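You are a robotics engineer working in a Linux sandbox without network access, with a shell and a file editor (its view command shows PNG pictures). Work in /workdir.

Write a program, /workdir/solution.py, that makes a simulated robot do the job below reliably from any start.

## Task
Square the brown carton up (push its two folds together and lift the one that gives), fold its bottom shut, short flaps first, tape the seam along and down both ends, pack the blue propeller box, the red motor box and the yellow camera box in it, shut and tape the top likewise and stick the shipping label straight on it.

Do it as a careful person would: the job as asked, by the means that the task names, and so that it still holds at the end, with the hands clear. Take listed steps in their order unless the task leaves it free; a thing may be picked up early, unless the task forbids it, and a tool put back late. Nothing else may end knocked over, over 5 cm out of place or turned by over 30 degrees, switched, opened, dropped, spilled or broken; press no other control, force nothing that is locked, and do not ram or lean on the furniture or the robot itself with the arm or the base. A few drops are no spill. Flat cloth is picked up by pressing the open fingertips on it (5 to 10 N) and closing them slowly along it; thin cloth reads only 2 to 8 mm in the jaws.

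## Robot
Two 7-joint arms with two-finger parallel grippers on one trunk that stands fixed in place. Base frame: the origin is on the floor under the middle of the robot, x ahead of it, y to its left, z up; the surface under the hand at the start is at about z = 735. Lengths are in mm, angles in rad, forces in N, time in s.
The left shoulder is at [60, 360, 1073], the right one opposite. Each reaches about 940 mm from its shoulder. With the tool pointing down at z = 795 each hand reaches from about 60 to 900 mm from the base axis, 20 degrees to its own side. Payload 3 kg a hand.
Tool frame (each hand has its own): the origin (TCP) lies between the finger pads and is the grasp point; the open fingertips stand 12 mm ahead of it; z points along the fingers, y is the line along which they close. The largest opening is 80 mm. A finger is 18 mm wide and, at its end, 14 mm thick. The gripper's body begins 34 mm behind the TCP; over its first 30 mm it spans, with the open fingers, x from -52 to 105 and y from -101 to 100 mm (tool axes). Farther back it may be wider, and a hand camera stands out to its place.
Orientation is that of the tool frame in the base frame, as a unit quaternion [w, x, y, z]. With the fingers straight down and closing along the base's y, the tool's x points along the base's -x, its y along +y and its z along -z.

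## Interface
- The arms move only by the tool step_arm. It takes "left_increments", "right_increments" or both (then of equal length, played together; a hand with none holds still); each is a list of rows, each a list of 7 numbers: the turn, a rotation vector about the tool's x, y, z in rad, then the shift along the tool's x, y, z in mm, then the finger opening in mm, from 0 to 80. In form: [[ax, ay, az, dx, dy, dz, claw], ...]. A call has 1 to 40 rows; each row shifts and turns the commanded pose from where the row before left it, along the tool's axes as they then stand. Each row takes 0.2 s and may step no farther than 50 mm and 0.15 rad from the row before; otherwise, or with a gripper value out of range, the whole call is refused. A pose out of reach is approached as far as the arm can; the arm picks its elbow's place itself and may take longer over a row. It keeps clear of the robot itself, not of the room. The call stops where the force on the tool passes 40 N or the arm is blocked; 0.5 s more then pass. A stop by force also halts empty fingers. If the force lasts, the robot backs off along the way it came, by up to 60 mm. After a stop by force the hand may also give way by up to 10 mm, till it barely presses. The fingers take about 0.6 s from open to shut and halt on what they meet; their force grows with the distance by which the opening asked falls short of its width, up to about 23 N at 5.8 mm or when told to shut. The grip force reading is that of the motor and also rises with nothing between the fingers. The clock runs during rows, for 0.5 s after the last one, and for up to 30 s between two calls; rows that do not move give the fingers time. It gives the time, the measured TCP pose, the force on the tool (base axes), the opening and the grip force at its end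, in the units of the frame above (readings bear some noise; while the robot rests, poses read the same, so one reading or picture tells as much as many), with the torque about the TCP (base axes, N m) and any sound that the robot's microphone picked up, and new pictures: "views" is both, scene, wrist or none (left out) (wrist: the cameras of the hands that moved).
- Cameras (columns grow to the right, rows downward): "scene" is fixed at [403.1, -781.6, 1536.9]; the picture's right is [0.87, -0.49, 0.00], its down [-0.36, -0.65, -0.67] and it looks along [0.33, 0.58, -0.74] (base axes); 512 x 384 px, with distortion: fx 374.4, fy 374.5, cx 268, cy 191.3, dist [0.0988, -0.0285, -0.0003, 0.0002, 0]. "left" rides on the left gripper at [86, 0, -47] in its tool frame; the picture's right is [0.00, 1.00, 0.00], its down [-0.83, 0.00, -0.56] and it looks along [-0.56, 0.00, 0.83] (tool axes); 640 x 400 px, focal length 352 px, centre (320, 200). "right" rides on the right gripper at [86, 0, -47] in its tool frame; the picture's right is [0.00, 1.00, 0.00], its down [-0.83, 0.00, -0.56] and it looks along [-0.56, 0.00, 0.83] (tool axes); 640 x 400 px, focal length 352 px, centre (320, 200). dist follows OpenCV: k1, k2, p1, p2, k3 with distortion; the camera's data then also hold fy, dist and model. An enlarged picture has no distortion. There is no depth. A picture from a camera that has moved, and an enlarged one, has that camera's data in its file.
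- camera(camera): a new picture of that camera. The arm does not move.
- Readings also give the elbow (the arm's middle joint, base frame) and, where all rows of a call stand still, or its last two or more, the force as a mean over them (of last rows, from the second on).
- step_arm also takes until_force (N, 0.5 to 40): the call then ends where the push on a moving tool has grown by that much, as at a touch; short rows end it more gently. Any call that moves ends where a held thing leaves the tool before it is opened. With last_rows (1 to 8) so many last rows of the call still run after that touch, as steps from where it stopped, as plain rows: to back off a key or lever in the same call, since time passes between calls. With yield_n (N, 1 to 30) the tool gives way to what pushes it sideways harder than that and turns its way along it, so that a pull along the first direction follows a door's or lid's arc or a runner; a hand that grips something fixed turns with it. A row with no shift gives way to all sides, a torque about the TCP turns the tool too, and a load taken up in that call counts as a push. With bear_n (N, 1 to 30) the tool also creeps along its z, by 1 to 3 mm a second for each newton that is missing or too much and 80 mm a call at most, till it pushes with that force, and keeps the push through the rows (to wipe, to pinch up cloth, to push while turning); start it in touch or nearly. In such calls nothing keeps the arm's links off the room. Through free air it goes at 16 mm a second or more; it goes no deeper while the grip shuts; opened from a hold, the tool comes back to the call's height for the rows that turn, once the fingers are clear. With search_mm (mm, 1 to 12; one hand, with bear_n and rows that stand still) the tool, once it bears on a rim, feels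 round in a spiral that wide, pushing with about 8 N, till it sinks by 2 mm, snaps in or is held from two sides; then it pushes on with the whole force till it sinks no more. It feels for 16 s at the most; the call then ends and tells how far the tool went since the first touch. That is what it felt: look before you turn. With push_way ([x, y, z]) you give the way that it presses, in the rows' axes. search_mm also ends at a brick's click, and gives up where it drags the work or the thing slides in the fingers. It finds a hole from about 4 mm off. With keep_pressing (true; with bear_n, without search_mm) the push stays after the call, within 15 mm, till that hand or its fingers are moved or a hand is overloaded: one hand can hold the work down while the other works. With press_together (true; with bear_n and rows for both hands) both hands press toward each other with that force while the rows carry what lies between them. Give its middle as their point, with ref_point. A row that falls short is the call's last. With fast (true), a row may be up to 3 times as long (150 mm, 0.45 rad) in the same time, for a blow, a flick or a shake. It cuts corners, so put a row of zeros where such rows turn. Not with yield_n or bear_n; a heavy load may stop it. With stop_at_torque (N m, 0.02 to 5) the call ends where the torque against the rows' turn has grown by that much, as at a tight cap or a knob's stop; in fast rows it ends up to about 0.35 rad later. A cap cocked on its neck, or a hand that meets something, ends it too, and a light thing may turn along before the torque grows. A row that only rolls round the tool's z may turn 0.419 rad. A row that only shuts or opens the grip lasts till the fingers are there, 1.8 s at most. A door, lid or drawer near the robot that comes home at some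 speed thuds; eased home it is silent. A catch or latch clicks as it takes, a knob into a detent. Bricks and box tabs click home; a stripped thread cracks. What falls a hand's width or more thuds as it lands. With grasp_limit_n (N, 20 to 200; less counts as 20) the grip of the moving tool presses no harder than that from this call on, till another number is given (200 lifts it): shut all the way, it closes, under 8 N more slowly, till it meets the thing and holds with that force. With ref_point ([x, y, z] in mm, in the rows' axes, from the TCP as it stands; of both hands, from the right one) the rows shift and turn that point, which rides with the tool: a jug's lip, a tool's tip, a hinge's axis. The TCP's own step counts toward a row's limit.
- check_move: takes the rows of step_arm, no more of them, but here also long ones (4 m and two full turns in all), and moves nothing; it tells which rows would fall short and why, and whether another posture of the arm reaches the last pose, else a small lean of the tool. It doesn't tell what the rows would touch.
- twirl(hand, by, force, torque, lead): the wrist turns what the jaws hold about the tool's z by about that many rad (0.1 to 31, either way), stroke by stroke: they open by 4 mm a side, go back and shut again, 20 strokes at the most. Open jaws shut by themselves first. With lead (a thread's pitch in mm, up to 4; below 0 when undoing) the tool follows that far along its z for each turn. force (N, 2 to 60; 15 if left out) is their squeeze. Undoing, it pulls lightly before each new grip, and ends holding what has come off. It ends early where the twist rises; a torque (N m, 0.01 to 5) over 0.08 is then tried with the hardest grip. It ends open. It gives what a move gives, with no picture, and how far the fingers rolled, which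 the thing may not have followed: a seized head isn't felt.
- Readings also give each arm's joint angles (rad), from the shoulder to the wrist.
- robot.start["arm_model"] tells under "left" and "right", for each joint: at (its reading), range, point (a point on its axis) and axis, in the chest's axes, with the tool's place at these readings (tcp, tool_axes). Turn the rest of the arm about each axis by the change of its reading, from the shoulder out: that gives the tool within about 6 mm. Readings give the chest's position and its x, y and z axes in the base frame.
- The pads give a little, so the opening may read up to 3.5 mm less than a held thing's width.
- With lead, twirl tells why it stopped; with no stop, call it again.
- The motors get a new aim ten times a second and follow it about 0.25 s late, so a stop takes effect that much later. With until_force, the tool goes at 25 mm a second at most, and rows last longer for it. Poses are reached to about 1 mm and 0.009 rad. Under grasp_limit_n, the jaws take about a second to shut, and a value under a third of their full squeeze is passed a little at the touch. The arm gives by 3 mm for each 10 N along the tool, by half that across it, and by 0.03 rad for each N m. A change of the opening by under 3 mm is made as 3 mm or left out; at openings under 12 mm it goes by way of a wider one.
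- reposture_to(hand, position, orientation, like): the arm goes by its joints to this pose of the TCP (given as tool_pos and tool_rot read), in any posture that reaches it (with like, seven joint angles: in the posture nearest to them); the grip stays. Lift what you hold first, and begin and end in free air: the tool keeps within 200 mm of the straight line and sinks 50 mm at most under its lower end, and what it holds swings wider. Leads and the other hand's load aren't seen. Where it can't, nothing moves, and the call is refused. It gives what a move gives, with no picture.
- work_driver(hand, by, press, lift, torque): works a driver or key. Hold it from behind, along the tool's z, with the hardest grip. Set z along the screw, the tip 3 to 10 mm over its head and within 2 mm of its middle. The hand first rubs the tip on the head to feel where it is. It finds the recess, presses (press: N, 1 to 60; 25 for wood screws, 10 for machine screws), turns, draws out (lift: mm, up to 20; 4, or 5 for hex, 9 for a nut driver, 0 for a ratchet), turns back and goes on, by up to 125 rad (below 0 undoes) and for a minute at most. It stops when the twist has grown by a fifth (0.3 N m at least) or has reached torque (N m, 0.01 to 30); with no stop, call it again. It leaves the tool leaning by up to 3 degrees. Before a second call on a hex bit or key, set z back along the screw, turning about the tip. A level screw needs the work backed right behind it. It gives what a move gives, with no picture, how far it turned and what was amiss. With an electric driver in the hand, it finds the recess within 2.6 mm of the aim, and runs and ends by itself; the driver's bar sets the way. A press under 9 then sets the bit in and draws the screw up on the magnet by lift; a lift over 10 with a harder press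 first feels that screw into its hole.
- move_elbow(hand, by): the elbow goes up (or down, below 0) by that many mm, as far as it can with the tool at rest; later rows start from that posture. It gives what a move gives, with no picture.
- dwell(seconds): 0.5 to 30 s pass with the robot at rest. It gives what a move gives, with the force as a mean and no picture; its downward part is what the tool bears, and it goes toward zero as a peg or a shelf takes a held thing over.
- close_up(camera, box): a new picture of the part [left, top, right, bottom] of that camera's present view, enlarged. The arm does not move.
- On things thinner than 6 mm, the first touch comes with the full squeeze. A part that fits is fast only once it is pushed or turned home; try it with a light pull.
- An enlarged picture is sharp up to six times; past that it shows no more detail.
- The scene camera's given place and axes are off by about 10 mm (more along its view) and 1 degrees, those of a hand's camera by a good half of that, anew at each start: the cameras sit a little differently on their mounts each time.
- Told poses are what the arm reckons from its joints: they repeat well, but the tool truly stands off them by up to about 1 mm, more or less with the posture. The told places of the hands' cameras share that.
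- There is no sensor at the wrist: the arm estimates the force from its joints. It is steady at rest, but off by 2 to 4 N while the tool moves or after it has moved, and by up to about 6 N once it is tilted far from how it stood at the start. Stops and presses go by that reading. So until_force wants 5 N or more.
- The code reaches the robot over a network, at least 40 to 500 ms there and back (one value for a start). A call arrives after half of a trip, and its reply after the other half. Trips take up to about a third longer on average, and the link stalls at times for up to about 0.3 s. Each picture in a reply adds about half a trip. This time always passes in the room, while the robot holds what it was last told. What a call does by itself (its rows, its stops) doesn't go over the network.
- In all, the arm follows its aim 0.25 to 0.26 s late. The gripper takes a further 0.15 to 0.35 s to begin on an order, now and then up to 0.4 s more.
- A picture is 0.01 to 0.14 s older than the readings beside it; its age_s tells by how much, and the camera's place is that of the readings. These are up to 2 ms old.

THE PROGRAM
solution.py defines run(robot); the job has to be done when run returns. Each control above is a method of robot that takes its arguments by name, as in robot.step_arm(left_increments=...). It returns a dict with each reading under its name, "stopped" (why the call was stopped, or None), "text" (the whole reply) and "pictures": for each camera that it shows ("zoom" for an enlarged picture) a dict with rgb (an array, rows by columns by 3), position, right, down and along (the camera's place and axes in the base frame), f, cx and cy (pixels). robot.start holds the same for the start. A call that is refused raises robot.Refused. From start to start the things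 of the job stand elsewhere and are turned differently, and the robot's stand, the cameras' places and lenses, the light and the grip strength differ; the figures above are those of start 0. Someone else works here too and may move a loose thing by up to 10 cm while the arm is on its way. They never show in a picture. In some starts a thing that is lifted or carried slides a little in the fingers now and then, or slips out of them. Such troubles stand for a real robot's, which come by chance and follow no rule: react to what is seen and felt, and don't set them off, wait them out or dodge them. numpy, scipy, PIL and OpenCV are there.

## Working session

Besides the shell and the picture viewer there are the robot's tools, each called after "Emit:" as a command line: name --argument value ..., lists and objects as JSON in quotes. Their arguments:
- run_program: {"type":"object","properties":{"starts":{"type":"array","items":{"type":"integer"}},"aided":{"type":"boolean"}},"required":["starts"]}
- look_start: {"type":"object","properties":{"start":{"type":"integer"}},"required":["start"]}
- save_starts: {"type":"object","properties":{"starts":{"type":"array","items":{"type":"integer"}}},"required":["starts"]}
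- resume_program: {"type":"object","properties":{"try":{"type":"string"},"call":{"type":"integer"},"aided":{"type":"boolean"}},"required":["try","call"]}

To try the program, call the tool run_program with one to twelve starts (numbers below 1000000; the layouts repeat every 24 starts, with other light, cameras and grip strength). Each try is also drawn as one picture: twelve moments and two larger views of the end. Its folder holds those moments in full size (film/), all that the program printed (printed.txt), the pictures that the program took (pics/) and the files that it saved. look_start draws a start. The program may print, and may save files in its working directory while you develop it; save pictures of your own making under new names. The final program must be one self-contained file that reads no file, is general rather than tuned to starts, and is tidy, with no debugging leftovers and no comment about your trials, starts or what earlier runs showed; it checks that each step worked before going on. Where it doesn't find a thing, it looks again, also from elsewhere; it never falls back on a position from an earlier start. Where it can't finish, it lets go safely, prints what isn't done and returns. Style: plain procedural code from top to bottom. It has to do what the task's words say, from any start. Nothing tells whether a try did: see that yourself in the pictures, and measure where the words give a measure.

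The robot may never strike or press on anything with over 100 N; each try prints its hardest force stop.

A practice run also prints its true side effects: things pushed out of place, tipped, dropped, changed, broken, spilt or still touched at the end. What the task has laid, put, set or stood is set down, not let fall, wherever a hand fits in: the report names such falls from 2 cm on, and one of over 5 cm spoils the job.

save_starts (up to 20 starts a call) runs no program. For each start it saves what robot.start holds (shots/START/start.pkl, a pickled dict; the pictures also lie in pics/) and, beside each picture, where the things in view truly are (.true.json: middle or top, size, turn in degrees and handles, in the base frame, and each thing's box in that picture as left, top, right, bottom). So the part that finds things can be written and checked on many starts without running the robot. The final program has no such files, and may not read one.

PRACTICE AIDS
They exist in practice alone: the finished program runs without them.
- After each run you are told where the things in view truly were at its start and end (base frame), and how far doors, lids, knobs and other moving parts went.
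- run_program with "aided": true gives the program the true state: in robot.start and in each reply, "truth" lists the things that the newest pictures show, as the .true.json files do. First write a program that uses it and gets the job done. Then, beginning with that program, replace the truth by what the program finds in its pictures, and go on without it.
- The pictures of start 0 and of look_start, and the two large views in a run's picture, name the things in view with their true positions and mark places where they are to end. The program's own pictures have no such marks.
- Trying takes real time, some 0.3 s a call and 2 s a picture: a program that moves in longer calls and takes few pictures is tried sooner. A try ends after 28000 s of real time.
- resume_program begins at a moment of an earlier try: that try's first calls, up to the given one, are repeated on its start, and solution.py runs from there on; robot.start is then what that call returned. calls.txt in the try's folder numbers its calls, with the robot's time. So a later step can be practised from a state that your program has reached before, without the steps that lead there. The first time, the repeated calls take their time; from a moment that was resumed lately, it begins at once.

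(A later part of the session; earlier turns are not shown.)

```bash
cd /workdir && wc -l src/*.py && cat src/1core.py
```

```text
  244 src/1core.py
  122 src/2see.py
  261 src/3find.py
  241 src/4boxes.py
  158 src/5carton.py
  217 src/6seal.py
  139 src/7pack.py
   95 src/8label.py
   59 src/9run.py
  130 src/dev.py
 1666 total
"""Erect a carton, pack three boxes in it, tape it shut and label it.

Lengths are in mm and angles in degrees. A pose is (position, rotation matrix), and a waypoint
is a pose with an optional finger opening. A place on the table is (x, y, yaw).
"""
from contextlib import suppress
from types import SimpleNamespace

import cv2
import numpy as np
from scipy.optimize import least_squares
from scipy.spatial.transform import Rotation

X, Y, Z = np.eye(3)
HANDS = ('left', 'right')
SHOULDER = {'left': np.array([60., 360., 1073.]), 'right': np.array([60., -360., 1073.])}
TABLE = 735.
SAFE = 1090.            # a fingertip at this height clears everything on the table

S = SimpleNamespace()   # the robot, its last readings and what is known of the scene


class Trouble(Exception):
    """A step did not work."""


class OutOfReach(Trouble):
    """An arm could not follow its path."""


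class Slipped(Trouble):
    """What a hand held has left it."""


# ---------------------------------------------------------------- geometry

def vec(*values):
    return np.array(values, float)


def unit(v):
    return np.asarray(v, float) / np.linalg.norm(v)


def sin(angle):
    return np.sin(np.radians(angle))


def cos(angle):
    return np.cos(np.radians(angle))


def wrap(angle, period=360):
    return (angle + period / 2) % period - period / 2


def bearing(v):
    return np.degrees(np.arctan2(v[1], v[0]))


def rot(axis, angle):
    return Rotation.from_rotvec(unit(axis) * np.radians(angle)).as_matrix()


def frame(z, x):
    """The tool's orientation with its fingers along z and its camera side toward x."""
    z = unit(z)
    x = unit(x - z * (x @ z))
    return np.column_stack([x, np.cross(z, x), z])


DOWN = frame(-Z, -X)


def pointing(azimuth, pitch, roll=0):
    """The hand points toward the azimuth and down by the pitch; unrolled, its camera is on top."""
    return rot(Z, azimuth) @ rot(Y, pitch) @ rot(X, roll) @ frame(X, Z)


def axes(place, z=TABLE):
    """The origin, forward axis and left axis of a place."""
    return vec(place[0], place[1], z), rot(Z, place[2]) @ X, rot(Z, place[2]) @ Y


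def shifted(waypoint, by):
    return (waypoint[0] + by, *waypoint[1:])


def back_off(waypoint, distance):
    return shifted(waypoint, -waypoint[1][:, 2] * distance)


def touching(point, normal, R):
    """The waypoint at which the shut fingertips just touch a surface, their middle over this point."""
    return point + normal * (np.abs(normal @ R) @ vec(9, 14, 0)) - R[:, 2] * 12, R, 0


# ---------------------------------------------------------------- motion

def pose(hand):
    w, x, y, z = S.now[hand + '_tool_rot']
    return vec(*S.now[hand + '_tool_pos']), Rotation.from_quat([x, y, z, w]).as_matrix()


def force(hand):
    return vec(*S.now[hand + '_contact_force'])


def width(hand):
    return S.now[hand + '_grip_width']


def heard(sound):
    return sound in S.sounds


def move(step=45, turn=8, **options):
    """Take the hands named in the options through their waypoints, side by side."""
    paths = {hand: options.pop(hand) for hand in HANDS if hand in options}
    rows = {hand: [] for hand in paths}
    for i in range(max(map(len, paths.values()))):
        goals = {hand: path[min(i, len(path) - 1)] for hand, path in paths.items()}
        turns = {hand: Rotation.from_matrix(S.aim[hand][1].T @ goals[hand][1]).as_rotvec() for hand in paths}
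        count = int(np.ceil(max(max(np.linalg.norm(goals[hand][0] - S.aim[hand][0]) / step,
                                    np.degrees(np.linalg.norm(turns[hand])) / turn, 1) for hand in paths)))
        for hand, goal in goals.items():
            p, R = S.aim[hand]
            if len(goal) > 2:
                S.claw[hand] = goal[2]
            for k in range(count):
                now = R @ Rotation.from_rotvec(turns[hand] * k / count).as_matrix()
                row = [*turns[hand] / count, *now.T @ (goal[0] - p) / count, S.claw[hand]]
                rows[hand].append([float(v) for v in row])
            S.aim[hand] = goal[:2]
    S.sounds = ''
    for i in range(0, max(map(len, rows.values())), 40):
        S.now = S.robot.step_arm(**{hand + '_increments': r[i:i + 40] for hand, r in rows.items()}, **options)
        S.sounds += ' '.join(line for line in S.now['text'].split('\n') if line.startswith('heard'))
        if S.now['stopped'] or 'short' in S.now['text']:
            for hand in paths:
                S.aim[hand] = pose(hand)
            if 'left the tool' in S.now['text']:
                raise Slipped('a thing slipped out of the fingers')
            if 'until_force' in options and S.now['stopped']:
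                return True
            if S.now['stopped']:
                raise Trouble('a move was stopped: ' + S.now['stopped'])
            raise OutOfReach('a pose is out of reach')
    return False


def go(hand, *waypoints, **options):
    return move(**{hand: waypoints}, **options)


def grip(hand, opening, **options):
    """Set the fingers, give them time, and tell how wide they stand."""
    go(hand, *[(*S.aim[hand], opening)] * 3, **options)
    return width(hand)


def lean_and_spin(R):
    """Split an orientation into a lean from straight down and a spin about the vertical."""
    axis = np.cross(-Z, R[:, 2])
    lean = axis / max(np.linalg.norm(axis), 1e-9) * np.arccos(np.clip(-R[2, 2], -1, 1))
    return lean, bearing(Rotation.from_rotvec(-lean).as_matrix() @ R @ DOWN.T @ X)


def swing(hand, start, goal):
    """Waypoints from one pose to another that turn the wrist the way its last joint allows."""
    side = 1 if hand == 'left' else -1
    ends = []
    for p, R in (start[:2], goal[:2]):
        lean, spin = lean_and_spin(R)
        middle = bearing(p - 207 * R[:, 2] - SHOULDER[hand]) - 45 * side
        ends.append(vec(*p, *lean, middle + wrap(spin - middle)))
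    change = ends[1] - ends[0]
    count = int(max(abs(change[6]) / 24, np.linalg.norm(change[3:6]) / .4)) + 1
    steps = [ends[0] + change * k / count for k in range(1, count + 1)]
    return [(s[:3], Rotation.from_rotvec(s[3:6]).as_matrix() @ rot(Z, s[6]) @ DOWN, *goal[2:]) for s in steps]


def route(hand, goal, over):
    """Waypoints up to the height 'over', across and down to the goal."""
    p, R = S.aim[hand]
    up, across = (vec(*p[:2], max(p[2], over)), R), (vec(*goal[0][:2], max(goal[0][2], over)), *goal[1:])
    return [up, *swing(hand, up, across), goal]


# Joint angles near which the left arm has room for each way of holding the hand.
POSTURES = {'down': [.4, .4, 0, 1.9, 0, 1, .6], 'level': [.9, .8, 0, 2.1, -2.3, 1.4, -.2],
            'edgewise': [.1, .1, .1, 2.3, -1.8, .4, .4], 'across': [.6, .7, -.1, 1.7, 1.4, .9, 1],
            'across, rolled': [.9, .5, -.3, 1.9, 1.9, .7, -2.1]}
REST = {'left': (vec(420, 300, SAFE), DOWN, 80), 'right': (vec(520, -520, SAFE), DOWN, 80)}


def reposture(goal, like, hand='left'):
    """Rise to the goal's height and take an arm there by its joints."""
    p, R = S.aim[hand]
    go(hand, (vec(*p[:2], max(p[2], goal[0][2])), R, *goal[2:]))
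    x, y, z, w = Rotation.from_matrix(goal[1]).as_quat()
    S.now = S.robot.reposture_to(hand=hand, position=[float(v) for v in goal[0]],
                                 orientation=[float(v) for v in (w, x, y, z)], like=[float(v) for v in like])
    S.aim[hand] = pose(hand)
    if S.now['stopped']:
        raise Trouble('a change of posture ended early: ' + S.now['stopped'])


def unwound(hand):
    """The joint angles that undo a shoulder which has turned the long way round, or None if it has not."""
    q = S.now[hand + '_joint angles']
    if q[1] < 0 and abs(q[0]) > 1.7:
        return [q[0] - np.pi * np.sign(q[0]), -q[1], q[2] - np.pi * np.sign(q[2]), *q[3:]]


def travel(over=SAFE, **goals):
    """Bring hands through free air to their goals."""
    routes = {hand: route(hand, goal, over) for hand, goal in goals.items()}
    longest = max(map(len, routes.values()))
    try:
        move(**{hand: r[:-1] + r[-2:-1] * (longest - len(r)) + r[-1:] for hand, r in routes.items()})
    except OutOfReach:
        if not any(map(unwound, goals)):
            raise
    for hand, goal in goals.items():
        like = unwound(hand)
        if like:
            go(hand, *route(hand, REST[hand][:2], over))
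            reposture(shifted(routes[hand][-2], Z * 45), like, hand)
        if np.linalg.norm(pose(hand)[0] - goal[0]) > 1.6:
            S.aim[hand] = pose(hand)
            go(hand, goal)


def rest(*hands):
    travel(**{hand: REST[hand] for hand in hands})


def begin(robot):
    S.robot, S.now, S.sounds, S.gun_home, S.erect = robot, robot.start, '', None, False
    S.aim = {hand: pose(hand) for hand in HANDS}
    S.claw = {hand: 80 for hand in HANDS}
    S.mount = {hand: np.zeros(6) for hand in HANDS}
```

```bash
cd /workdir && cat src/2see.py src/3find.py
```

```text
# ---------------------------------------------------------------- pictures

def photograph(hand):
    picture = S.robot.camera(camera=hand)['pictures'][hand]
    return dict(picture, hand=hand, opening=width(hand))


def camera(picture, mount=None):
    """The place and axes of the camera, corrected for how it sits on its mount."""
    mount = S.mount[picture['hand']] if mount is None else mount
    R = np.column_stack([picture['right'], picture['down'], picture['along']])
    return picture['position'] + R @ mount[:3], R @ Rotation.from_rotvec(np.radians(mount[3:])).as_matrix()


def project(picture, points):
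    """Pixel columns and rows of points in the base frame."""
    p, R = camera(picture)
    q = (points - p) @ R
    return q[..., :2] / np.maximum(q[..., 2:], 1e-3) * picture['f'] + vec(picture['cx'] - .5, picture['cy'] - .5)


def on_plane(picture, pixels, z, mount=None):
    """The points at height z that these pixels show."""
    p, R = camera(picture, mount)
    flat = (pixels - vec(picture['cx'] - .5, picture['cy'] - .5)) / picture['f']
    rays = np.concatenate([flat, np.ones_like(flat[..., :1])], -1) @ R.T
    return p + rays * ((z - p[2]) / rays[..., 2:])


def sample(image, pixels):
    """Values of an image between its pixels."""
    flat = pixels.reshape(-1, 2).astype(np.float32)
    padded = np.concatenate([flat, np.zeros((-len(flat) % 1000, 2), np.float32)]).reshape(-1, 1000, 2)
    values = cv2.remap(image, padded, None, cv2.INTER_LINEAR, borderMode=cv2.BORDER_REPLICATE)
    return values.reshape(-1, *image.shape[2:])[:len(flat)].reshape(*pixels.shape[:-1], *image.shape[2:])


def in_view(picture, pixels):
    """Which pixels lie in the picture and are not covered by the camera's own fingers."""
    u, v = pixels[..., 0], pixels[..., 1]
    rows, columns = picture['rgb'].shape[:2]
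    aside = np.abs(u - picture['cx']) - 3.6 * picture['opening'] / 2
    finger = (v > 280) & (aside > -25) & (aside < 90 + (v - 280))
    return (u > 2) & (v > 2) & (u < columns - 3) & (v < rows - 3) & ~finger


def grid(xs, ys, z):
    return np.stack(np.broadcast_arrays(xs[:, None], ys[None, :], z), -1)


def fingertip_marks(pictures):
    """The row of the open fingertips' top edges and the columns of their inner sides; they are dark in every view."""
    light = np.log(np.max([cv2.GaussianBlur(p['rgb'].astype(np.float32).max(2), (0, 0), .8) for p in pictures], 0) + 20)
    rows, columns, middle = [], [], light.shape[1] // 2
    for side in (-1, 1):
        half = light[240:, middle:] if side > 0 else light[240:, middle - 1::-1]
        dark = (half < (np.percentile(half, 4) + np.median(half[:, :80])) / 2).astype(np.uint8)
        _, patches, stats, _ = cv2.connectedComponentsWithStats(cv2.morphologyEx(dark, cv2.MORPH_OPEN, np.ones((9, 9))))
        pad = patches == 1 + np.argmax(stats[1:, cv2.CC_STAT_AREA])
        top = np.argmax(pad.sum(1) > 15)
        inner = np.argmax(pad[top:top + 45].sum(0) > 5)
        rows.append(240 + top)
        columns.append(middle - .5 + side * inner)
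    return vec(np.mean(rows), *columns)


FINGERTIPS = np.array([(0, 32.5, 92), (-40, 38, 99.2), (40, 38, 99.2)])     # those marks, in the camera's axes


def table_matches(pictures):
    """For pairs of pictures, the pixels at which both show the same spots of the table's grain."""
    size, half, search = 1.25, 14, 14
    floor = grid(np.arange(400, 1000, size), np.arange(-850, 550, size), TABLE)
    maps = []
    for picture in pictures:
        pixels = project(picture, floor)
        grey = np.log(sample(cv2.GaussianBlur(picture['rgb'].astype(np.float32).mean(2), (0, 0), .7), pixels) + 20)
        seen = cv2.erode(in_view(picture, pixels).astype(np.uint8), np.ones((2 * half + 1,) * 2), borderValue=0)
        maps.append((cv2.GaussianBlur(grey, (0, 0), .8) - cv2.GaussianBlur(grey, (0, 0), 4), seen))
    pairs = []
    for i, j in zip(*np.triu_indices(len(pictures), 1)):
        (a, seen_a), (b, seen_b) = maps[i], maps[j]
        shared = seen_a & cv2.erode(seen_b, np.ones((2 * search + 1,) * 2), borderValue=0)
        corners = cv2.goodFeaturesToTrack(np.clip(a, -.03, .03), 250, .002, 12, mask=shared, blockSize=15)
        found = []
        for c, r in [] if corners is None else corners[:, 0].astype(int):
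            reach = half + search
            match = cv2.matchTemplate(b[r - reach:r + reach + 1, c - reach:c + reach + 1],
                                      a[r - half:r + half + 1, c - half:c + half + 1], cv2.TM_CCOEFF_NORMED)
            m, n = np.unravel_index(match.argmax(), match.shape)
            if match.max() > .65 and 0 < min(m, n) and max(m, n) < 2 * search:
                peak = [(v[0] - v[2]) / (2 * (v[0] - 2 * v[1] + v[2]) - 1e-9)
                        for v in (match[m - 1:m + 2, n], match[m, n - 1:n + 2])]
                found.append([floor[r, c], floor[r, c] + size * vec(m - search + peak[0], n - search + peak[1], 0)])
        if found:
            found = np.array(found)
            pairs.append([(pictures[k], project(pictures[k], found[:, end])) for end, k in enumerate((i, j))])
    return pairs


def calibrate(views):
    """Find how the cameras sit on their mounts, from their own fingertips and from the table's grain."""
    pairs = table_matches(views['left'] + views['right'])
    marks = {hand: fingertip_marks(views[hand]) for hand in HANDS}

    def misfit(mounts):
        mount = dict(zip(HANDS, mounts.reshape(2, 6)))
        gaps = [np.subtract(*[on_plane(p, pixels, TABLE, mount[p['hand']])[:, :2] for p, pixels in pair]) for pair in pairs]
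        for hand, m in mount.items():
            p, q = views[hand][0], (FINGERTIPS - m[:3]) @ Rotation.from_rotvec(np.radians(m[3:])).as_matrix()
            pixels = q[:, :2] / q[:, 2:] * p['f'] + vec(p['cx'] - .5, p['cy'] - .5)
            gaps += [np.outer(pixels[(0, 1, 2), (1, 0, 0)] - marks[hand], (.12, 0))]
        return np.concatenate(gaps)

    mounts = np.zeros(12)
    for scale in (8, 5, 3, 2, 1.5, 1, 1, .7, .7):
        weights = 1 / (1 + np.sum(misfit(mounts) ** 2, 1, keepdims=True) / scale ** 2)
        weights[-6:] *= 40
        mounts = least_squares(lambda m: np.append(misfit(m) * weights, m * np.tile([.2] * 3 + [2] * 3, 2)),
                               mounts, max_nfev=3).x
    S.mount = dict(zip(HANDS, mounts.reshape(2, 6)))

# ---------------------------------------------------------------- finding things

def shades(picture):
    return np.log(picture['rgb'].astype(np.float32) + 20)


def colour_mask(picture, colour):
    red, green, blue = cv2.split(cv2.GaussianBlur(shades(picture), (0, 0), 1))
    mask = {'blue': (blue - red > .2) & (blue - green > .08),
            'red': (red - green > .4) & (red - green > 2.2 * (green - blue)),
            'yellow': (green - blue > .5) & (green - blue > 2.6 * (red - green)),
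            'tape': (red - blue > .8) & (red - green > .25) & (green - blue > red - green),
            'white': (red - blue < .16) & (blue > np.percentile(red, 90) - .3)}[colour]
    return mask.astype(np.uint8)


def blobs(picture, mask, z):
    """Outlines of a mask's patches, largest first, with their middles and areas at height z."""
    mask = cv2.morphologyEx(mask, cv2.MORPH_CLOSE, np.ones((5, 5)))
    found = []
    for contour in cv2.findContours(mask, cv2.RETR_EXTERNAL, cv2.CHAIN_APPROX_SIMPLE)[0]:
        hull = cv2.convexHull(contour)[:, 0]
        if cv2.contourArea(contour) > 60:
            points = on_plane(picture, hull.astype(float), z)[:, :2].astype(np.float32)
            found.append((hull, vec(*cv2.minAreaRect(points)[0]), cv2.contourArea(points)))
    return sorted(found, key=lambda blob: -blob[2])


def filled(picture, hulls):
    image = np.zeros(picture['rgb'].shape[:2], np.float32)
    for hull in hulls:
        cv2.fillConvexPoly(image, hull, 1)
    return image


def loop(points):
    return [(vec(*a), vec(*b)) for a, b in zip(points, [*points[1:], points[0]])]


def rectangle(x0, x1, y0, y1, z):
    return loop([(x0, y0, z), (x1, y0, z), (x1, y1, z), (x0, y1, z)])


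def cuboid(x0, x1, y0, y1, z0, z1):
    """The edges of a block; each names the outward normals of the faces that it bounds."""
    edges = rectangle(x0, x1, y0, y1, z1)
    normals = [-Y, X, Y, -X]
    for k, (a, b) in enumerate(rectangle(x0, x1, y0, y1, z0)):
        edges += [(a, b, normals[k]), (a, a + Z * (z1 - z0), normals[k], normals[k - 1])]
    return edges


def placed(places, points):
    """Points of a model at each of the places."""
    c, s = cos(places[:, 2:]), sin(places[:, 2:])
    x, y, z = points.T
    return np.stack(np.broadcast_arrays(places[:, :1] + c * x - s * y, places[:, 1:2] + s * x + c * y, z), -1)


def fit(picture, image, edges, guess, span, turn, contrast=.2):
    """The place near the guess where a model's edges best match an image's, and the share that match."""
    starts = np.array([edge[0] for edge in edges])
    ends = np.array([edge[1] for edge in edges])
    lengths = np.linalg.norm(ends - starts, axis=1)
    counts = np.ceil(lengths * 110 / lengths.sum()).astype(int)
    which = np.repeat(np.arange(len(edges)), counts)
    along = np.concatenate([(np.arange(n) + .5) / n for n in counts])[:, None]
    points = starts[which] * (1 - along) + ends[which] * along
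    ahead = points + (ends - starts)[which] / lengths[which, None]
    faces = np.array([[*edge[2:], Z, Z][:2] if len(edge) != 3 else [edge[2]] * 2 for edge in edges])[which]
    eye = camera(picture)[0]
    pixel = np.linalg.norm(placed(vec(*guess)[None], points)[0].mean(0) - eye) / picture['f']
    radius = np.linalg.norm(points[:, :2], axis=1).max()

    def rate(places, slopes):
        world = placed(places, points)
        pixels = project(picture, world)
        run = project(picture, placed(places, ahead)) - pixels
        run /= np.linalg.norm(run, axis=-1, keepdims=True) + 1e-9
        gx, gy = (sample(slope, pixels).reshape(*pixels.shape[:2], -1) for slope in slopes)
        across = np.sqrt(np.mean((gy * run[..., :1] - gx * run[..., 1:]) ** 2, -1))
        lengthwise = np.sqrt(np.mean((gx * run[..., :1] + gy * run[..., 1:]) ** 2, -1))
        normals = [placed(places * Z, faces[:, k]) for k in (0, 1)]
        facing = np.maximum(*[((eye - world) * n).sum(-1) for n in normals]) > 0
        seen = facing & in_view(picture, pixels)
        match = (across / (across + contrast) - .6 * lengthwise / (lengthwise + contrast)) * seen
        return match.sum(1) / facing.sum(1), (match > .25).sum(1) / facing.sum(1)

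    def lattice(reach, step):
        return np.arange(-np.ceil(reach / step), np.ceil(reach / step) + 1) * step

    step = max(span / 14, 2 * pixel)
    offsets = np.meshgrid(lattice(span, step), lattice(span, step), lattice(turn, np.degrees(1.5 * step / radius)))
    best = (guess + np.stack(offsets, -1).reshape(-1, 3))[:, None]
    around = np.stack(np.meshgrid(*[[0, -1, 1]] * 3), -1).reshape(-1, 3) * vec(1, 1, np.degrees(1 / radius))
    while step > pixel / 8:
        blur = max(.6 * step / pixel, 1)
        smooth = cv2.GaussianBlur(image, (0, 0), blur)
        slopes = [cv2.Sobel(smooth, -1, *order) * blur * .31 for order in ((1, 0), (0, 1))]
        if best.shape[1] == 1:
            scores = np.concatenate([rate(part, slopes)[0] for part in np.array_split(best[:, 0], len(best) // 2000 + 1)])
            best = best[np.argsort(-scores)[:40], 0]
        step /= 2
        for _ in range(2):
            tries = best[:, None] + around * step
            scores = rate(tries.reshape(-1, 3), slopes)[0].reshape(len(best), -1)
            best = tries[np.arange(len(best)), scores.argmax(1)]
        best = best[np.argsort(-scores.max(1))[:max(len(best) // 2, 3)]]
    return best[0], rate(best[:1], slopes)[1][0]


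def table_rim(picture, points):
    """How far the light falls across each of the rows of points, in the median."""
    pixels = project(picture, points)
    light = np.where(in_view(picture, pixels), sample(shades(picture)[..., 0], pixels), np.nan)
    return np.median(np.nan_to_num(light[:-8] - light[8:]), axis=1)


def find_table(from_above, from_front):
    """The x of the table's front edge and the y of its left end."""
    xs, ys = np.arange(from_above['position'][0], 350, -1.), np.arange(200, 600.)
    edge = xs[4 + table_rim(from_above, grid(xs, np.arange(-50, 280, 5.), TABLE)).argmax()]
    fall = table_rim(from_front, grid(np.arange(edge + 20, edge + 230, 5.), ys, TABLE).swapaxes(0, 1))
    return edge, ys[4 + np.argmax(fall > .7 * fall.max())]


BOXES = {'blue': (140, 40, 30), 'red': (85, 45, 35), 'yellow': (60, 45, 35)}


def find_box(picture, colour):
    """The place of a box on the table and its length, width and height as it lies."""
    a, b, c = BOXES[colour]
    for hull, middle, area in blobs(picture, colour_mask(picture, colour), TABLE + c / 2):
        if middle[0] > S.edge - 20 and -330 < middle[1] < S.end + 10 and .6 * b * c < area < 4 * a * b:
            patch, results = filled(picture, [hull]), []
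            for size in ((a, b, c), (a, c, b), (b, c, a)):
                edges = cuboid(-size[0] / 2, size[0] / 2, -size[1] / 2, size[1] / 2, TABLE, TABLE + size[2])
                place, share = fit(picture, np.dstack([shades(picture), patch]), edges, vec(*middle, 0), 14, 90)
                corners = project(picture, placed(place[None], np.array([edge[0] for edge in edges]))[0])
                model = filled(picture, [cv2.convexHull(corners.round().astype(np.int32))])
                results.append(((model * patch).sum() / np.maximum(model, patch).sum(), place, size))
                if results[0][0] > .88:
                    break
            overlap, place, size = max(results, key=lambda result: result[0] + .06 * (result[2][2] == c))
            S.q = [round(float(r[0]), 2) for r in results]
            if overlap > .75:
                return place, size


HANDLE = cuboid(-152.5, -26, -27, -8, 749.5, 778.5)
HUB = loop([(34 + 36 * cos(a), 10.5 + 36 * sin(a), 790) for a in range(0, 360, 20)])


def find_gun(picture):
    """The place of the tape gun, from its red handle and hub."""
    parts = [blob for blob in blobs(picture, colour_mask(picture, 'red'), 780) if blob[1][1] < -300 and blob[2] > 1200][:2]
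    if len(parts) == 2:
        lengths = [max(cv2.minAreaRect(on_plane(picture, p[0] * 1., 780)[:, :2].astype(np.float32))[1]) for p in parts]
        hub, handle = (parts[k][1] for k in np.argsort(lengths))
        yaw = bearing(hub - handle) - 12
        guess = vec(*hub - rot(Z, yaw)[:2, :2] @ vec(34, 10.5), yaw)
        place, share = fit(picture, filled(picture, [part[0] for part in parts]), HANDLE + HUB, guess, 20, 12)
        S.q = share
        if share > .45:
            return place


LABEL = rectangle(-57, 57, -38, 38, 810)


def find_label(picture):
    """The place of the label on its feeder; its forward axis points from the free end to the feeder."""
    for hull, middle, area in blobs(picture, colour_mask(picture, 'white'), 810):
        if S.edge + 80 < middle[0] < S.edge + 520 and -250 < middle[1] < S.end and 4000 < area < 13000:
            place, share = fit(picture, shades(picture), LABEL, vec(*middle, 0), 25, 60, contrast=.4)
            S.q = share
            if share > .6:
                return place


# The flat carton, about the middle of its lower long wall: bottom flaps toward -x, left fold at +y.
FLAT = (loop([(-133, 117, 742.5), (133, 117, 742.5), (133, -48, 748.5), (137, -48, 749), (137, -287, 749),
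              (-137, -287, 749), (-137, -48, 749), (-133, -48, 748.5)])
        + [(vec(s * 51, -48, 747), vec(s * 133, -48, 747)) for s in (-1, 1)])
# The squared carton on its side, in the same axes.
ROOF = rectangle(-136, 136, -120, 120, 911)
BOTTOM, TOP = 924, 840      # the height of the shut face when the bottom is up and when the top is up


def racked(edges, top):
    """The short flaps lock the carton 2.3 degrees short of square; turning it over mirrors the slant."""
    slant = .04 if top == BOTTOM else -.04
    return [(*(end + X * end[1] * slant for end in edge[:2]), *edge[2:]) for edge in edges]


def shut_edges(top):
    walls = cuboid(-123, 123, -88, 88, TABLE, top - 4)[4:]
    return racked(rectangle(-120, 120, -87.5, 87.5, top) + walls + [(vec(-118, 0, top), vec(118, 0, top))], top)


def standing_edges(top, spread, short_flaps_up=False):
    """The carton on end with its upper long flaps open, spread outward by an angle."""
    hinge, out, up = top - 1, 86.5 + 86 * sin(spread), top - 1 + 86 * cos(spread)
    edges = cuboid(-123, 123, -88, 88, TABLE, hinge - 2)[4:]
    for s in (-1, 1):
        edges += loop([(-118, s * 86.5, hinge), (-118, s * out, up), (118, s * out, up), (118, s * 86.5, hinge)])[:3]
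        if short_flaps_up:
            edges += loop([(s * 121.5, y, top + z) for y, z in ((-83, -1), (-83, 81), (83, 81), (83, -1))])[:3]
        else:
            edges += [(vec(s * 122, -85, hinge - 2), vec(s * 122, 85, hinge - 2))]
    return racked(edges, top)


SPREAD = 49     # how far the long top flaps lean outward during packing
OPEN = standing_edges(TOP, SPREAD, True)


def find_carton(picture, edges, guess, span=40, turn=12, least=.45):
    place, share = fit(picture, shades(picture), edges, guess, span, turn)
    S.q = share
    if share > least:
        return place


def find_rack(picture, roof):
    """How many mm the lying carton's roof stands to the left of its floor, from the slant of its mouth."""
    middle, ahead, left = axes(roof, 910)
    light, racks = shades(picture).mean(2), np.arange(-40, 40, .5)
    down, across = np.linspace(.08, .92, 60)[:, None, None], np.arange(113, 131, .5)[:, None]

    def sharpness(rack, side):
        points = middle - ahead * 133 + left * side * across - (Z * 173 + left * rack) * down
        return np.sum(np.diff(sample(light, project(picture, points)).mean(0)) ** 2)

    return racks[np.argmax([sharpness(rack, -1) * sharpness(rack, 1) for rack in racks])]


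def viewpoint(target, distance, spin=0, lean=0):
    """The pose from which a hand's camera sees the target a little above the middle of its picture."""
    R = rot(Z, spin) @ rot(Y, -lean) @ DOWN
    return target - R @ (vec(86, 0, -47) + distance * vec(-.49, 0, .87)), R, 80


def around(target, distance, spins=(0, -35, 35), lean=0):
    """Viewpoints on a target from several sides, and then from higher up."""
    return [viewpoint(target, distance * far, spin, lean) for far in (1, 1.3) for spin in spins]


def seek(hand, what, finder, views, here=False):
    """Look for a thing from one viewpoint after another, if so asked beginning where the hand is."""
    for view in [None] * here + views:
        if view is not None:
            try:
                travel(over=min(SAFE, max(view[0][2], S.clear)), **{hand: view})
            except OutOfReach:
                pass
        found = finder(photograph(hand))
        if found is not None:
            return found
    raise Trouble(what + ' was not found')
```

```bash
cd /workdir && cat src/4boxes.py src/5carton.py
```

```text
# ---------------------------------------------------------------- survey

def survey():
    """Calibrate the cameras, find everything and choose where to work."""
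    views = [((vec(400, 150, 1190), rot(Y, -8) @ DOWN), (vec(400, -430, 1190), rot(Y, -8) @ DOWN)),
             ((vec(620, 260, 1080), rot(Z, -90) @ DOWN), (vec(620, -440, 1080), rot(Z, 90) @ DOWN)),
             ((vec(620, 100, 1000), rot(Z, 45) @ DOWN), (vec(620, -340, 1000), rot(Z, -45) @ DOWN))]
    pictures = {hand: [] for hand in HANDS}
    for left, right in views:
        travel(over=0, left=left, right=right)
        for hand in HANDS:
            pictures[hand].append(photograph(hand))
    calibrate(pictures)
    S.edge, S.end = find_table(pictures['left'][1], pictures['left'][0])
    S.clear = 900

    def first(hand, what, finder, y):
        for picture in pictures[hand]:
            found = finder(picture)
            if found is not None:
                return found
        return seek(hand, what, finder, around(vec(S.edge + 220, y, TABLE), 420))

    S.boxes = {colour: first('left', f'the {colour} box', lambda p: find_box(p, colour), 120) for colour in BOXES}
    S.label = first('left', 'the label', find_label, 120)
    S.gun = first('right', 'the tape gun', find_gun, -560)
    S.carton = first('right', 'the carton', lambda p: find_carton(p, FLAT, vec(S.edge + 190, -170, 0), 150, 40), -250)
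    roll = placed(S.gun[None], vec(35, 10, 0)[None])[0, 0]
    S.lying = vec(S.edge + 85, max(-135, roll[1] + 378), 0)
    S.standing = taping_place()
    S.upright = vec(min(S.standing[0] - 6, max(S.edge + 85, 630)), -120, -24)
    S.parking = max(S.lying[1] + 215, S.standing[1] + 225)


# ---------------------------------------------------------------- handling the boxes

# How each box is held for packing: the hand's lean, and how far from the box's middle it grips.
HOLDS = {'blue': (14, 11), 'red': (10, -22), 'yellow': (22, 10)}


def hand_points(opening):
    """Points on the outside of the fingers, the gripper's body and its camera, in tool axes."""
    half = opening / 2
    points = [(x, s * y, z) for x in (-10, 10) for s in (-1, 1) for y, z in ((half, 12), (half + 14, 12), (half + 26, -8))]
    points += [(x, y, z) for x in (-19, 19) for y in np.linspace(-102, 102, 9) for z in (-34, -100)]
    points += [(x, y, z) for x in (-52, 80, 115) for y in (-17, 17) for z in (-45, -85)]
    return np.array(points + [(50 * cos(a), 50 * sin(a), z) for a in range(0, 360, 45) for z in (-112, -160, -200)])


def gap(points, solids):
    """The least distance from points to solids, each a place, half a length, half a width and a top."""
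    least = np.inf
    for place, length, breadth, top in solids:
        local = (points - vec(*place[:2], top)) @ rot(Z, place[2])
        outside = np.stack([np.abs(local[..., 0]) - length, np.abs(local[..., 1]) - breadth, local[..., 2]], -1)
        least = np.minimum(least, (np.linalg.norm(np.maximum(outside, 0), axis=-1) + np.minimum(outside.max(-1), 0)).min(-1))
    return least


def feeder():
    return vec(*placed(S.label[None], vec(14, 0, 0)[None])[0, 0, :2], S.label[2]), 73, 60, 812


def obstacles(but, packing):
    """What stands around a box: the feeder, the other boxes and, at packing time, the open carton."""
    solids = [feeder()] + [(place, size[0] / 2, size[1] / 2, TABLE + size[2])
                           for colour, (place, size) in S.boxes.items() if colour != but]
    if S.erect or packing:
        carton = S.carton if S.erect else S.upright
        solids += [(carton, 125, 158, 900), (carton, 125, 88, 925)]
    return solids


def reach(hand, p, R):
    """How far the wrist is from the shoulder, measured level."""
    return np.linalg.norm((p - 207 * R[:, 2] - SHOULDER[hand])[:2])


def comfort(p, R, opening, solids):
    """How well the left hand fits among solids and reaches a pose; None if it does not."""
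    room, far = gap(p + hand_points(opening) @ R.T, solids), reach('left', p, R)
    twist = wrap(lean_and_spin(R)[1] - bearing(p - SHOULDER['left']) + 45)
    if room > 4 and far < 775 and abs(twist) < 135:
        return min(room, 14) - abs(twist) / 20 - max(far - 740, 0) / 3


def best_grasp(colour, place, size, packing):
    """The roomiest way for the left hand to take a box, or None: a waypoint, and the tilt and offset of the hold."""
    ways = [HOLDS[colour]] if packing else [(tilt, share * (size[0] / 2 - 18))
                                            for tilt in (0, 10, -10, 20, -20) for share in (0, -.7, .7)]
    solids, opening, options = obstacles(colour, packing), min(size[1] + 20, 80), []
    for yaw in (place[2], place[2] + 180):
        for tilt, offset in ways:
            for roll in (0, -6, 6, -12, 12):
                R = rot(Z, yaw) @ rot(X, roll) @ rot(Y, tilt) @ DOWN
                p = vec(*place[:2], TABLE + size[2] - 3) + rot(Z, yaw) @ X * offset
                score = comfort(p, R, opening, solids)
                if score is not None:
                    cost = abs(roll) + (abs(tilt) + abs(offset)) / 4 * (not packing)
                    options.append((score - cost, (p, R, opening), (tilt, offset)))
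    return max(options, key=lambda option: option[0])[1:] if options else None


def held_at(place, z, hold):
    """The pose that brings the held box level to a place, its top at height z."""
    tilt, offset = hold
    return vec(*place[:2], z - 3) + rot(Z, place[2]) @ X * offset, rot(Z, place[2]) @ rot(Y, tilt) @ DOWN


def look_for_box(colour, here=False):
    """Look where the box was last, and then over the rest of the table."""
    last = vec(*S.boxes[colour][0][:2], TABLE)
    views = [viewpoint(last, 330), viewpoint(last, 430, -35), viewpoint(last, 430, 35)]
    views += [viewpoint(vec(S.edge + 130, y, TABLE), 460, spin) for y, spin in ((220, 0), (60, -90), (-80, -45))]
    S.boxes[colour] = seek('left', f'the {colour} box', lambda p: find_box(p, colour), views, here)


def take_box(colour, packing):
    """Pick a box up with the left hand and tell how it is held; None if there is no way to take it so."""
    for attempt in range(6):
        place, size = S.boxes[colour]
        grasp = best_grasp(colour, place, size, packing)
        if grasp is None:
            return None
        travel(over=S.clear, left=shifted(grasp[0], Z * 130))
        look_for_box(colour, here=True)
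        if np.linalg.norm(S.boxes[colour][0][:2] - place[:2]) > 15:
            continue
        grasp = best_grasp(colour, *S.boxes[colour], packing)
        if grasp is None:
            return None
        travel(over=S.aim['left'][0][2], left=shifted(grasp[0], Z * 45))
        if not go('left', grasp[0], step=12, until_force=12) and holds(grip('left', 0), colour):
            go('left', shifted(S.aim['left'], Z * 30), step=15)
            if holds(width('left'), colour):
                return grasp[1]
        let_go(colour)
    raise Trouble(f'the {colour} box could not be picked up')


def holds(opening, colour):
    return abs(opening + 1 - S.boxes[colour][1][1]) < 5


def let_go(colour):
    grip('left', min(S.boxes[colour][1][1] + 14, 80))
    go('left', shifted(S.aim['left'], Z * 30), step=12)
    go('left', shifted(S.aim['left'], Z * 60))


def find_fallen(colour):
    """Find a box again that has slipped out of the fingers."""
    S.boxes[colour] = (vec(*pose('left')[0][:2], 0), S.boxes[colour][1])
    grip('left', 80)
    look_for_box(colour)


def outline(place, size):
    points = grid(np.linspace(-.5, .5, 7) * size[0], np.linspace(-.5, .5, 3) * size[1], TABLE)
    return placed(place[None], points.reshape(-1, 3))[0]


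def out_of_the_way(colour, place, size):
    clear = S.erect or outline(place, size)[:, 1].min() > S.parking
    return clear and best_grasp(colour, place, size, True) is not None


def parking_spot(colour, hold):
    """A free place for the held box, from where it can be taken for packing."""
    place, size = S.boxes[colour]
    solids, spots = obstacles(colour, False), []
    for x in np.arange(S.edge + 40, S.edge + 300, 15):
        for y in np.arange(S.parking + 25, S.end - 30, 15):
            for yaw in (0, -90, 90, 180):
                spot = vec(x, y, yaw)
                points = outline(spot, size)
                room = min(gap(points, solids) - 30, points[:, 0].min() - S.edge - 12, S.end - 12 - points[:, 1].max())
                score = comfort(*held_at(spot, TABLE + size[2], hold), size[1] + 14, solids) if room > 0 else None
                if score is not None:
                    distance = np.linalg.norm(vec(x, y) - place[:2])
                    spots.append((min(room, 20) + score / 2 + min(y, 260) / 8 - distance / 40, spot))
    for _, spot in sorted(spots, key=lambda s: -s[0]):
        if out_of_the_way(colour, spot, size):
            return spot
    raise Trouble(f'there is no room to put the {colour} box aside')


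def nudge(colour):
    """Press the shut fingertips on a box that the hand cannot get round, and draw it to where it can."""
    look_for_box(colour)
    (place, size), solids, options = S.boxes[colour], obstacles(colour, False), []
    top = vec(*place[:2], TABLE + size[2])
    outward = np.cross(Z, unit((top - SHOULDER['left']) * (1, 1, 0)))
    for way in [rot(Z, angle) @ X * length for angle in range(0, 360, 30) for length in (40, 70, 100)]:
        path = np.vstack([outline(place + way * share, size) for share in (.3, .6, 1)])
        if (gap(path, solids) > 3 and path[:, 0].min() > S.edge + 10 and path[:, 1].max() < S.end - 10
                and best_grasp(colour, place + way * .7, size, False)):
            for R in [rot(outward, -lean) @ rot(Z, spin) @ DOWN for spin in range(-180, 180, 15) for lean in (0, 12)]:
                p = touching(top - unit(way) * 6, Z, R)[0] - Z * 5
                scores = [comfort(p + way * share, R, 0, solids) for share in (0, .5, 1)]
                if None not in scores:
                    options.append((min(scores) + min(gap(path, solids), 15) - np.linalg.norm(way) / 10, (p, R, 0), way))
    if not options:
        raise Trouble(f'the {colour} box is out of reach')
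    _, pressing, way = max(options, key=lambda option: option[0])
    travel(over=S.clear, left=shifted(pressing, Z * 25))
    go('left', pressing, shifted(pressing, way), shifted(pressing, way + Z * 25), step=7)
    look_for_box(colour)


def put_aside(colour):
    """Move a box to where it is clear of the work and easy to take."""
    for attempt in range(7):
        if out_of_the_way(colour, *S.boxes[colour]):
            return
        try:
            hold = take_box(colour, False)
            if hold is None:
                nudge(colour)
                continue
            spot, size = parking_spot(colour, hold), S.boxes[colour][1]
            goal = held_at(spot, TABLE + size[2], hold)
            travel(over=S.clear - 40, left=shifted(goal, Z * 20))
            go('left', shifted(goal, Z * .5), step=8, until_force=12)
        except Slipped:
            find_fallen(colour)
            continue
        S.boxes[colour] = (spot, size)
        let_go(colour)
        look_for_box(colour, here=True)
    raise Trouble(f'the {colour} box could not be put aside')


def clear_the_table():
    """Put the boxes aside, from the left on; one that is hemmed in waits for its neighbours to go."""
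    rest('right')
    for _ in range(6):
        in_the_way = [colour for colour, box in S.boxes.items() if not out_of_the_way(colour, *box)]
        if in_the_way:
            put_aside(max(in_the_way, key=lambda c: (best_grasp(c, *S.boxes[c], False) is not None, S.boxes[c][0][1])))

# ---------------------------------------------------------------- squaring the carton

def look_at_flat(guess):
    middle = placed(guess[None], vec(0, -85, TABLE)[None])[0, 0]

    def finder(picture):
        place = find_carton(picture, FLAT, guess, 45, 20, least=.6)
        return find_carton(picture, FLAT, guess, 130, 35) if place is None else place

    S.carton = seek('right', 'the carton', finder, around(middle, 430))


def drag(goal, spot, spin=0):
    """Press the right hand's open fingertips on a spot of the carton and slide it toward a place."""
    def pressing(place, lift=0):
        return placed(place[None], spot[None])[0, 0] + Z * lift, rot(Z, place[2] + spin) @ DOWN, 80

    way = goal - S.carton
    way[:2] += unit(way[:2]) * 6
    travel(over=spot[2] + 66, right=pressing(S.carton, 21))
    go('right', pressing(S.carton), step=6)
    go('right', pressing(S.carton + way * vec(.35, .5, .15)), pressing(S.carton + way), step=12, turn=3)
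    go('right', pressing(S.carton + way, 36), step=18)


def drag_carton():
    """Slide the flat carton to the front of the table, where both hands reach it."""
    travel(over=S.clear, left=REST['left'])
    look_at_flat(S.carton)
    for attempt in range(6):
        way = S.lying - S.carton
        if np.linalg.norm(way[:2]) < 14 and abs(way[2]) < 4:
            return
        drag(S.lying, vec(0, -105, 754))
        look_at_flat(S.lying)
    raise Trouble('the flat carton could not be brought into reach')


def square_up():
    """Push the two folds together and swing the one that gives up; the right hand keeps the carton square."""
    fold, _, left = axes(S.carton)
    fold, Rc = fold + left * 120, rot(Z, S.carton[2])

    def stop(angle, squeeze):
        return fold + left * (max(9, 52 - 60 * cos(angle) / sin(angle)) - squeeze) + Z * 15, Rc @ frame(-Z, Y), 50

    def catch(angle, squeeze):
        R = Rc @ rot(X, 6) @ DOWN
        corner = fold + left * (squeeze - 240 - 170 * cos(angle)) + Z * (170 * sin(angle) + 7.7 * cos(angle) + 2)
        return corner - Z * 80 * sin(6) - R @ vec(0, -40, 12), R, 80

    travel(over=S.clear, left=shifted(stop(2, -12), Z * 20), right=shifted(catch(2, -12), Z * 20))
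    move(left=[stop(2, -12)], right=[catch(2, -12)], step=5)
    stages = [(2, 15), (4, 15), (6, 14), (9, 10), (14, 6)] + [(angle, 5) for angle in (20, 30, 45, 53, 60, 70, 80, 90)]
    for part in (stages[:1], stages[1:3], stages[3:6], stages[6:]):
        move(left=[stop(*stage) for stage in part], right=[catch(*stage) for stage in part], step=6)
    go('left', shifted(S.aim['left'], left * 25), shifted(S.aim['left'], left * 60 + Z * 150))
    S.carton = vec(*(fold - left * 125)[:2], S.carton[2])

    def stepping(foot, side, tilt, opening):
        R = Rc @ rot(X, tilt) @ DOWN
        return foot - R @ vec(0, side * (opening / 2 + 7), 12), R, opening

    # One fingertip stays pressed on the roof while the other steps toward its middle.
    foot = S.aim['right'][0] + S.aim['right'][1] @ vec(0, 47, 12) - Z * 2
    openings = range(80, 15, -8)
    go('right', stepping(foot, 1, -7, 80), *[stepping(foot, 1, -7, o) for o in [*openings, 16, 16]], turn=3)
    foot = foot - left * 30
    go('right', stepping(foot, -1, 7, 16), *[stepping(foot, -1, 7, o) for o in [*openings[::-1], 80, 80]],
       stepping(foot - Z * 6, -1, 0, 80), turn=3)


def true_up():
    """Look into the lying carton and slide its roof until the walls stand plumb."""
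    middle, ahead, _ = axes(S.carton, 820)

    def finder(picture):
        roof = find_carton(picture, ROOF, S.carton, 35, 10)
        return None if roof is None else (roof, find_rack(picture, roof))

    travel(over=S.clear, left=viewpoint(middle - ahead * 110 + Y * 190, 330, -20, 15))
    for attempt in range(3):
        roof, rack = seek('left', 'the squared carton', finder, around(middle - ahead * 90, 330, (-20, -35), 15), attempt > 0)
        left = axes(roof)[2]
        S.carton = roof - left * rack
        if abs(rack + 2) < 1.6:
            return
        go('right', shifted(S.aim['right'], -left * (rack + 2)), step=4)
    if abs(rack + 2) > 3:
        raise Trouble('the carton would not stand square')


def crease_bottom_short_flaps():
    """Fold the short flaps into the lying carton, so far that they spring back to a right angle."""
    middle, ahead, left = axes(S.carton, 795)
    level = pointing(S.carton[2], 0)

    def pushing(side, angle):
        """The hand slants round the far flap's tip at first, and toward the end wall at last."""
        slant = np.interp(angle, (-15, 60, 90, 165), (-15 * (side < 0), 0, 0, 20 * side))
        arm = np.interp(angle, (0, 60, 110, 170), (70, 56, 47, 42))
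        normal = left * side * cos(angle) - ahead * sin(angle)
        point = middle - ahead * (47 + arm * cos(angle)) + left * side * (118 - arm * sin(angle))
        return touching(point + 2 * normal, normal, rot(Z, slant) @ level)

    def outside(y):
        return middle - ahead * 160 + left * y, level

    near = vec(max(S.edge - 100, 390), S.carton[1] + 250, 940)
    travel(over=960, left=(near, rot(Z, -45) @ DOWN, 0))
    reposture((near, level), POSTURES['level'])
    go('left', outside(170))
    for side in (1, -1):
        start = pushing(side, -17)
        go('left', back_off(start, 34), start, step=25)
        if go('left', *[pushing(side, angle) for angle in np.linspace(0, 182, 16)], step=8, turn=4, until_force=24):
            raise Trouble('a short flap jammed')
        eased = shifted(pushing(side, 165), -ahead * 10)
        go('left', eased, shifted(eased, -ahead * 60), outside(side * 60), step=15)
        go('right', shifted(S.aim['right'], left * 5 if side > 0 else Z * 40 - left * 10), step=8)


def stand_bottom_up():
    """Pinch the upper long flap and swing the carton on end."""
    S.clear = 1000
    S.carton = seek('right', 'the squared carton', lambda p: find_carton(p, ROOF, S.carton),
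                    around(vec(*S.carton[:2], 910), 330, (90, 60, 0)))
    rest('right')
    middle, ahead, _ = axes(S.carton, 821.5)
    pinch, R = middle - ahead * 109 + Z * 87, pointing(S.carton[2], 0, -90)

    def carrying(share, lift):
        tip = 90 * min(share, 1)
        spin = (S.standing[2] + 90 - S.carton[2]) * share / 2
        Q = rot(Z, spin + S.carton[2]) @ rot(Y, tip) @ rot(Z, -S.carton[2])
        spot = S.carton[:2] + (S.standing[:2] - S.carton[:2]) * share / 2
        return vec(*spot, TABLE + 137 * sin(tip) + 87 * cos(tip) + lift) + Q @ (pinch - middle), Q @ R

    go('left', (pinch - ahead * 75, R, 50))
    go('left', (pinch, R), step=15)
    if not 1 < grip('left', 0) < 7:
        raise Trouble('the long flap was missed')
    go('left', *[carrying(share, 20) for share in np.linspace(0, 2, 13)], step=25)
    go('left', carrying(2, 0), step=5)
    grip('left', 30)
    go('left', shifted(S.aim['left'], Z * 60))
    S.carton, S.clear, S.erect = S.standing.copy(), SAFE, True


def look_at_carton(z, *models, here=False):
    """Find the standing carton with the right hand's camera; it looks like one of the models."""
    def finder(picture):
        place, share = max((fit(picture, shades(picture), edges, S.carton, 110, 25) for edges in models), key=lambda f: f[1])
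        S.q = share
        return place if share > .45 else None

    S.carton = seek('right', 'the carton', finder, around(vec(*S.carton[:2], z), 400, S.carton[2] + vec(90, 60, 0), 15), here)
```

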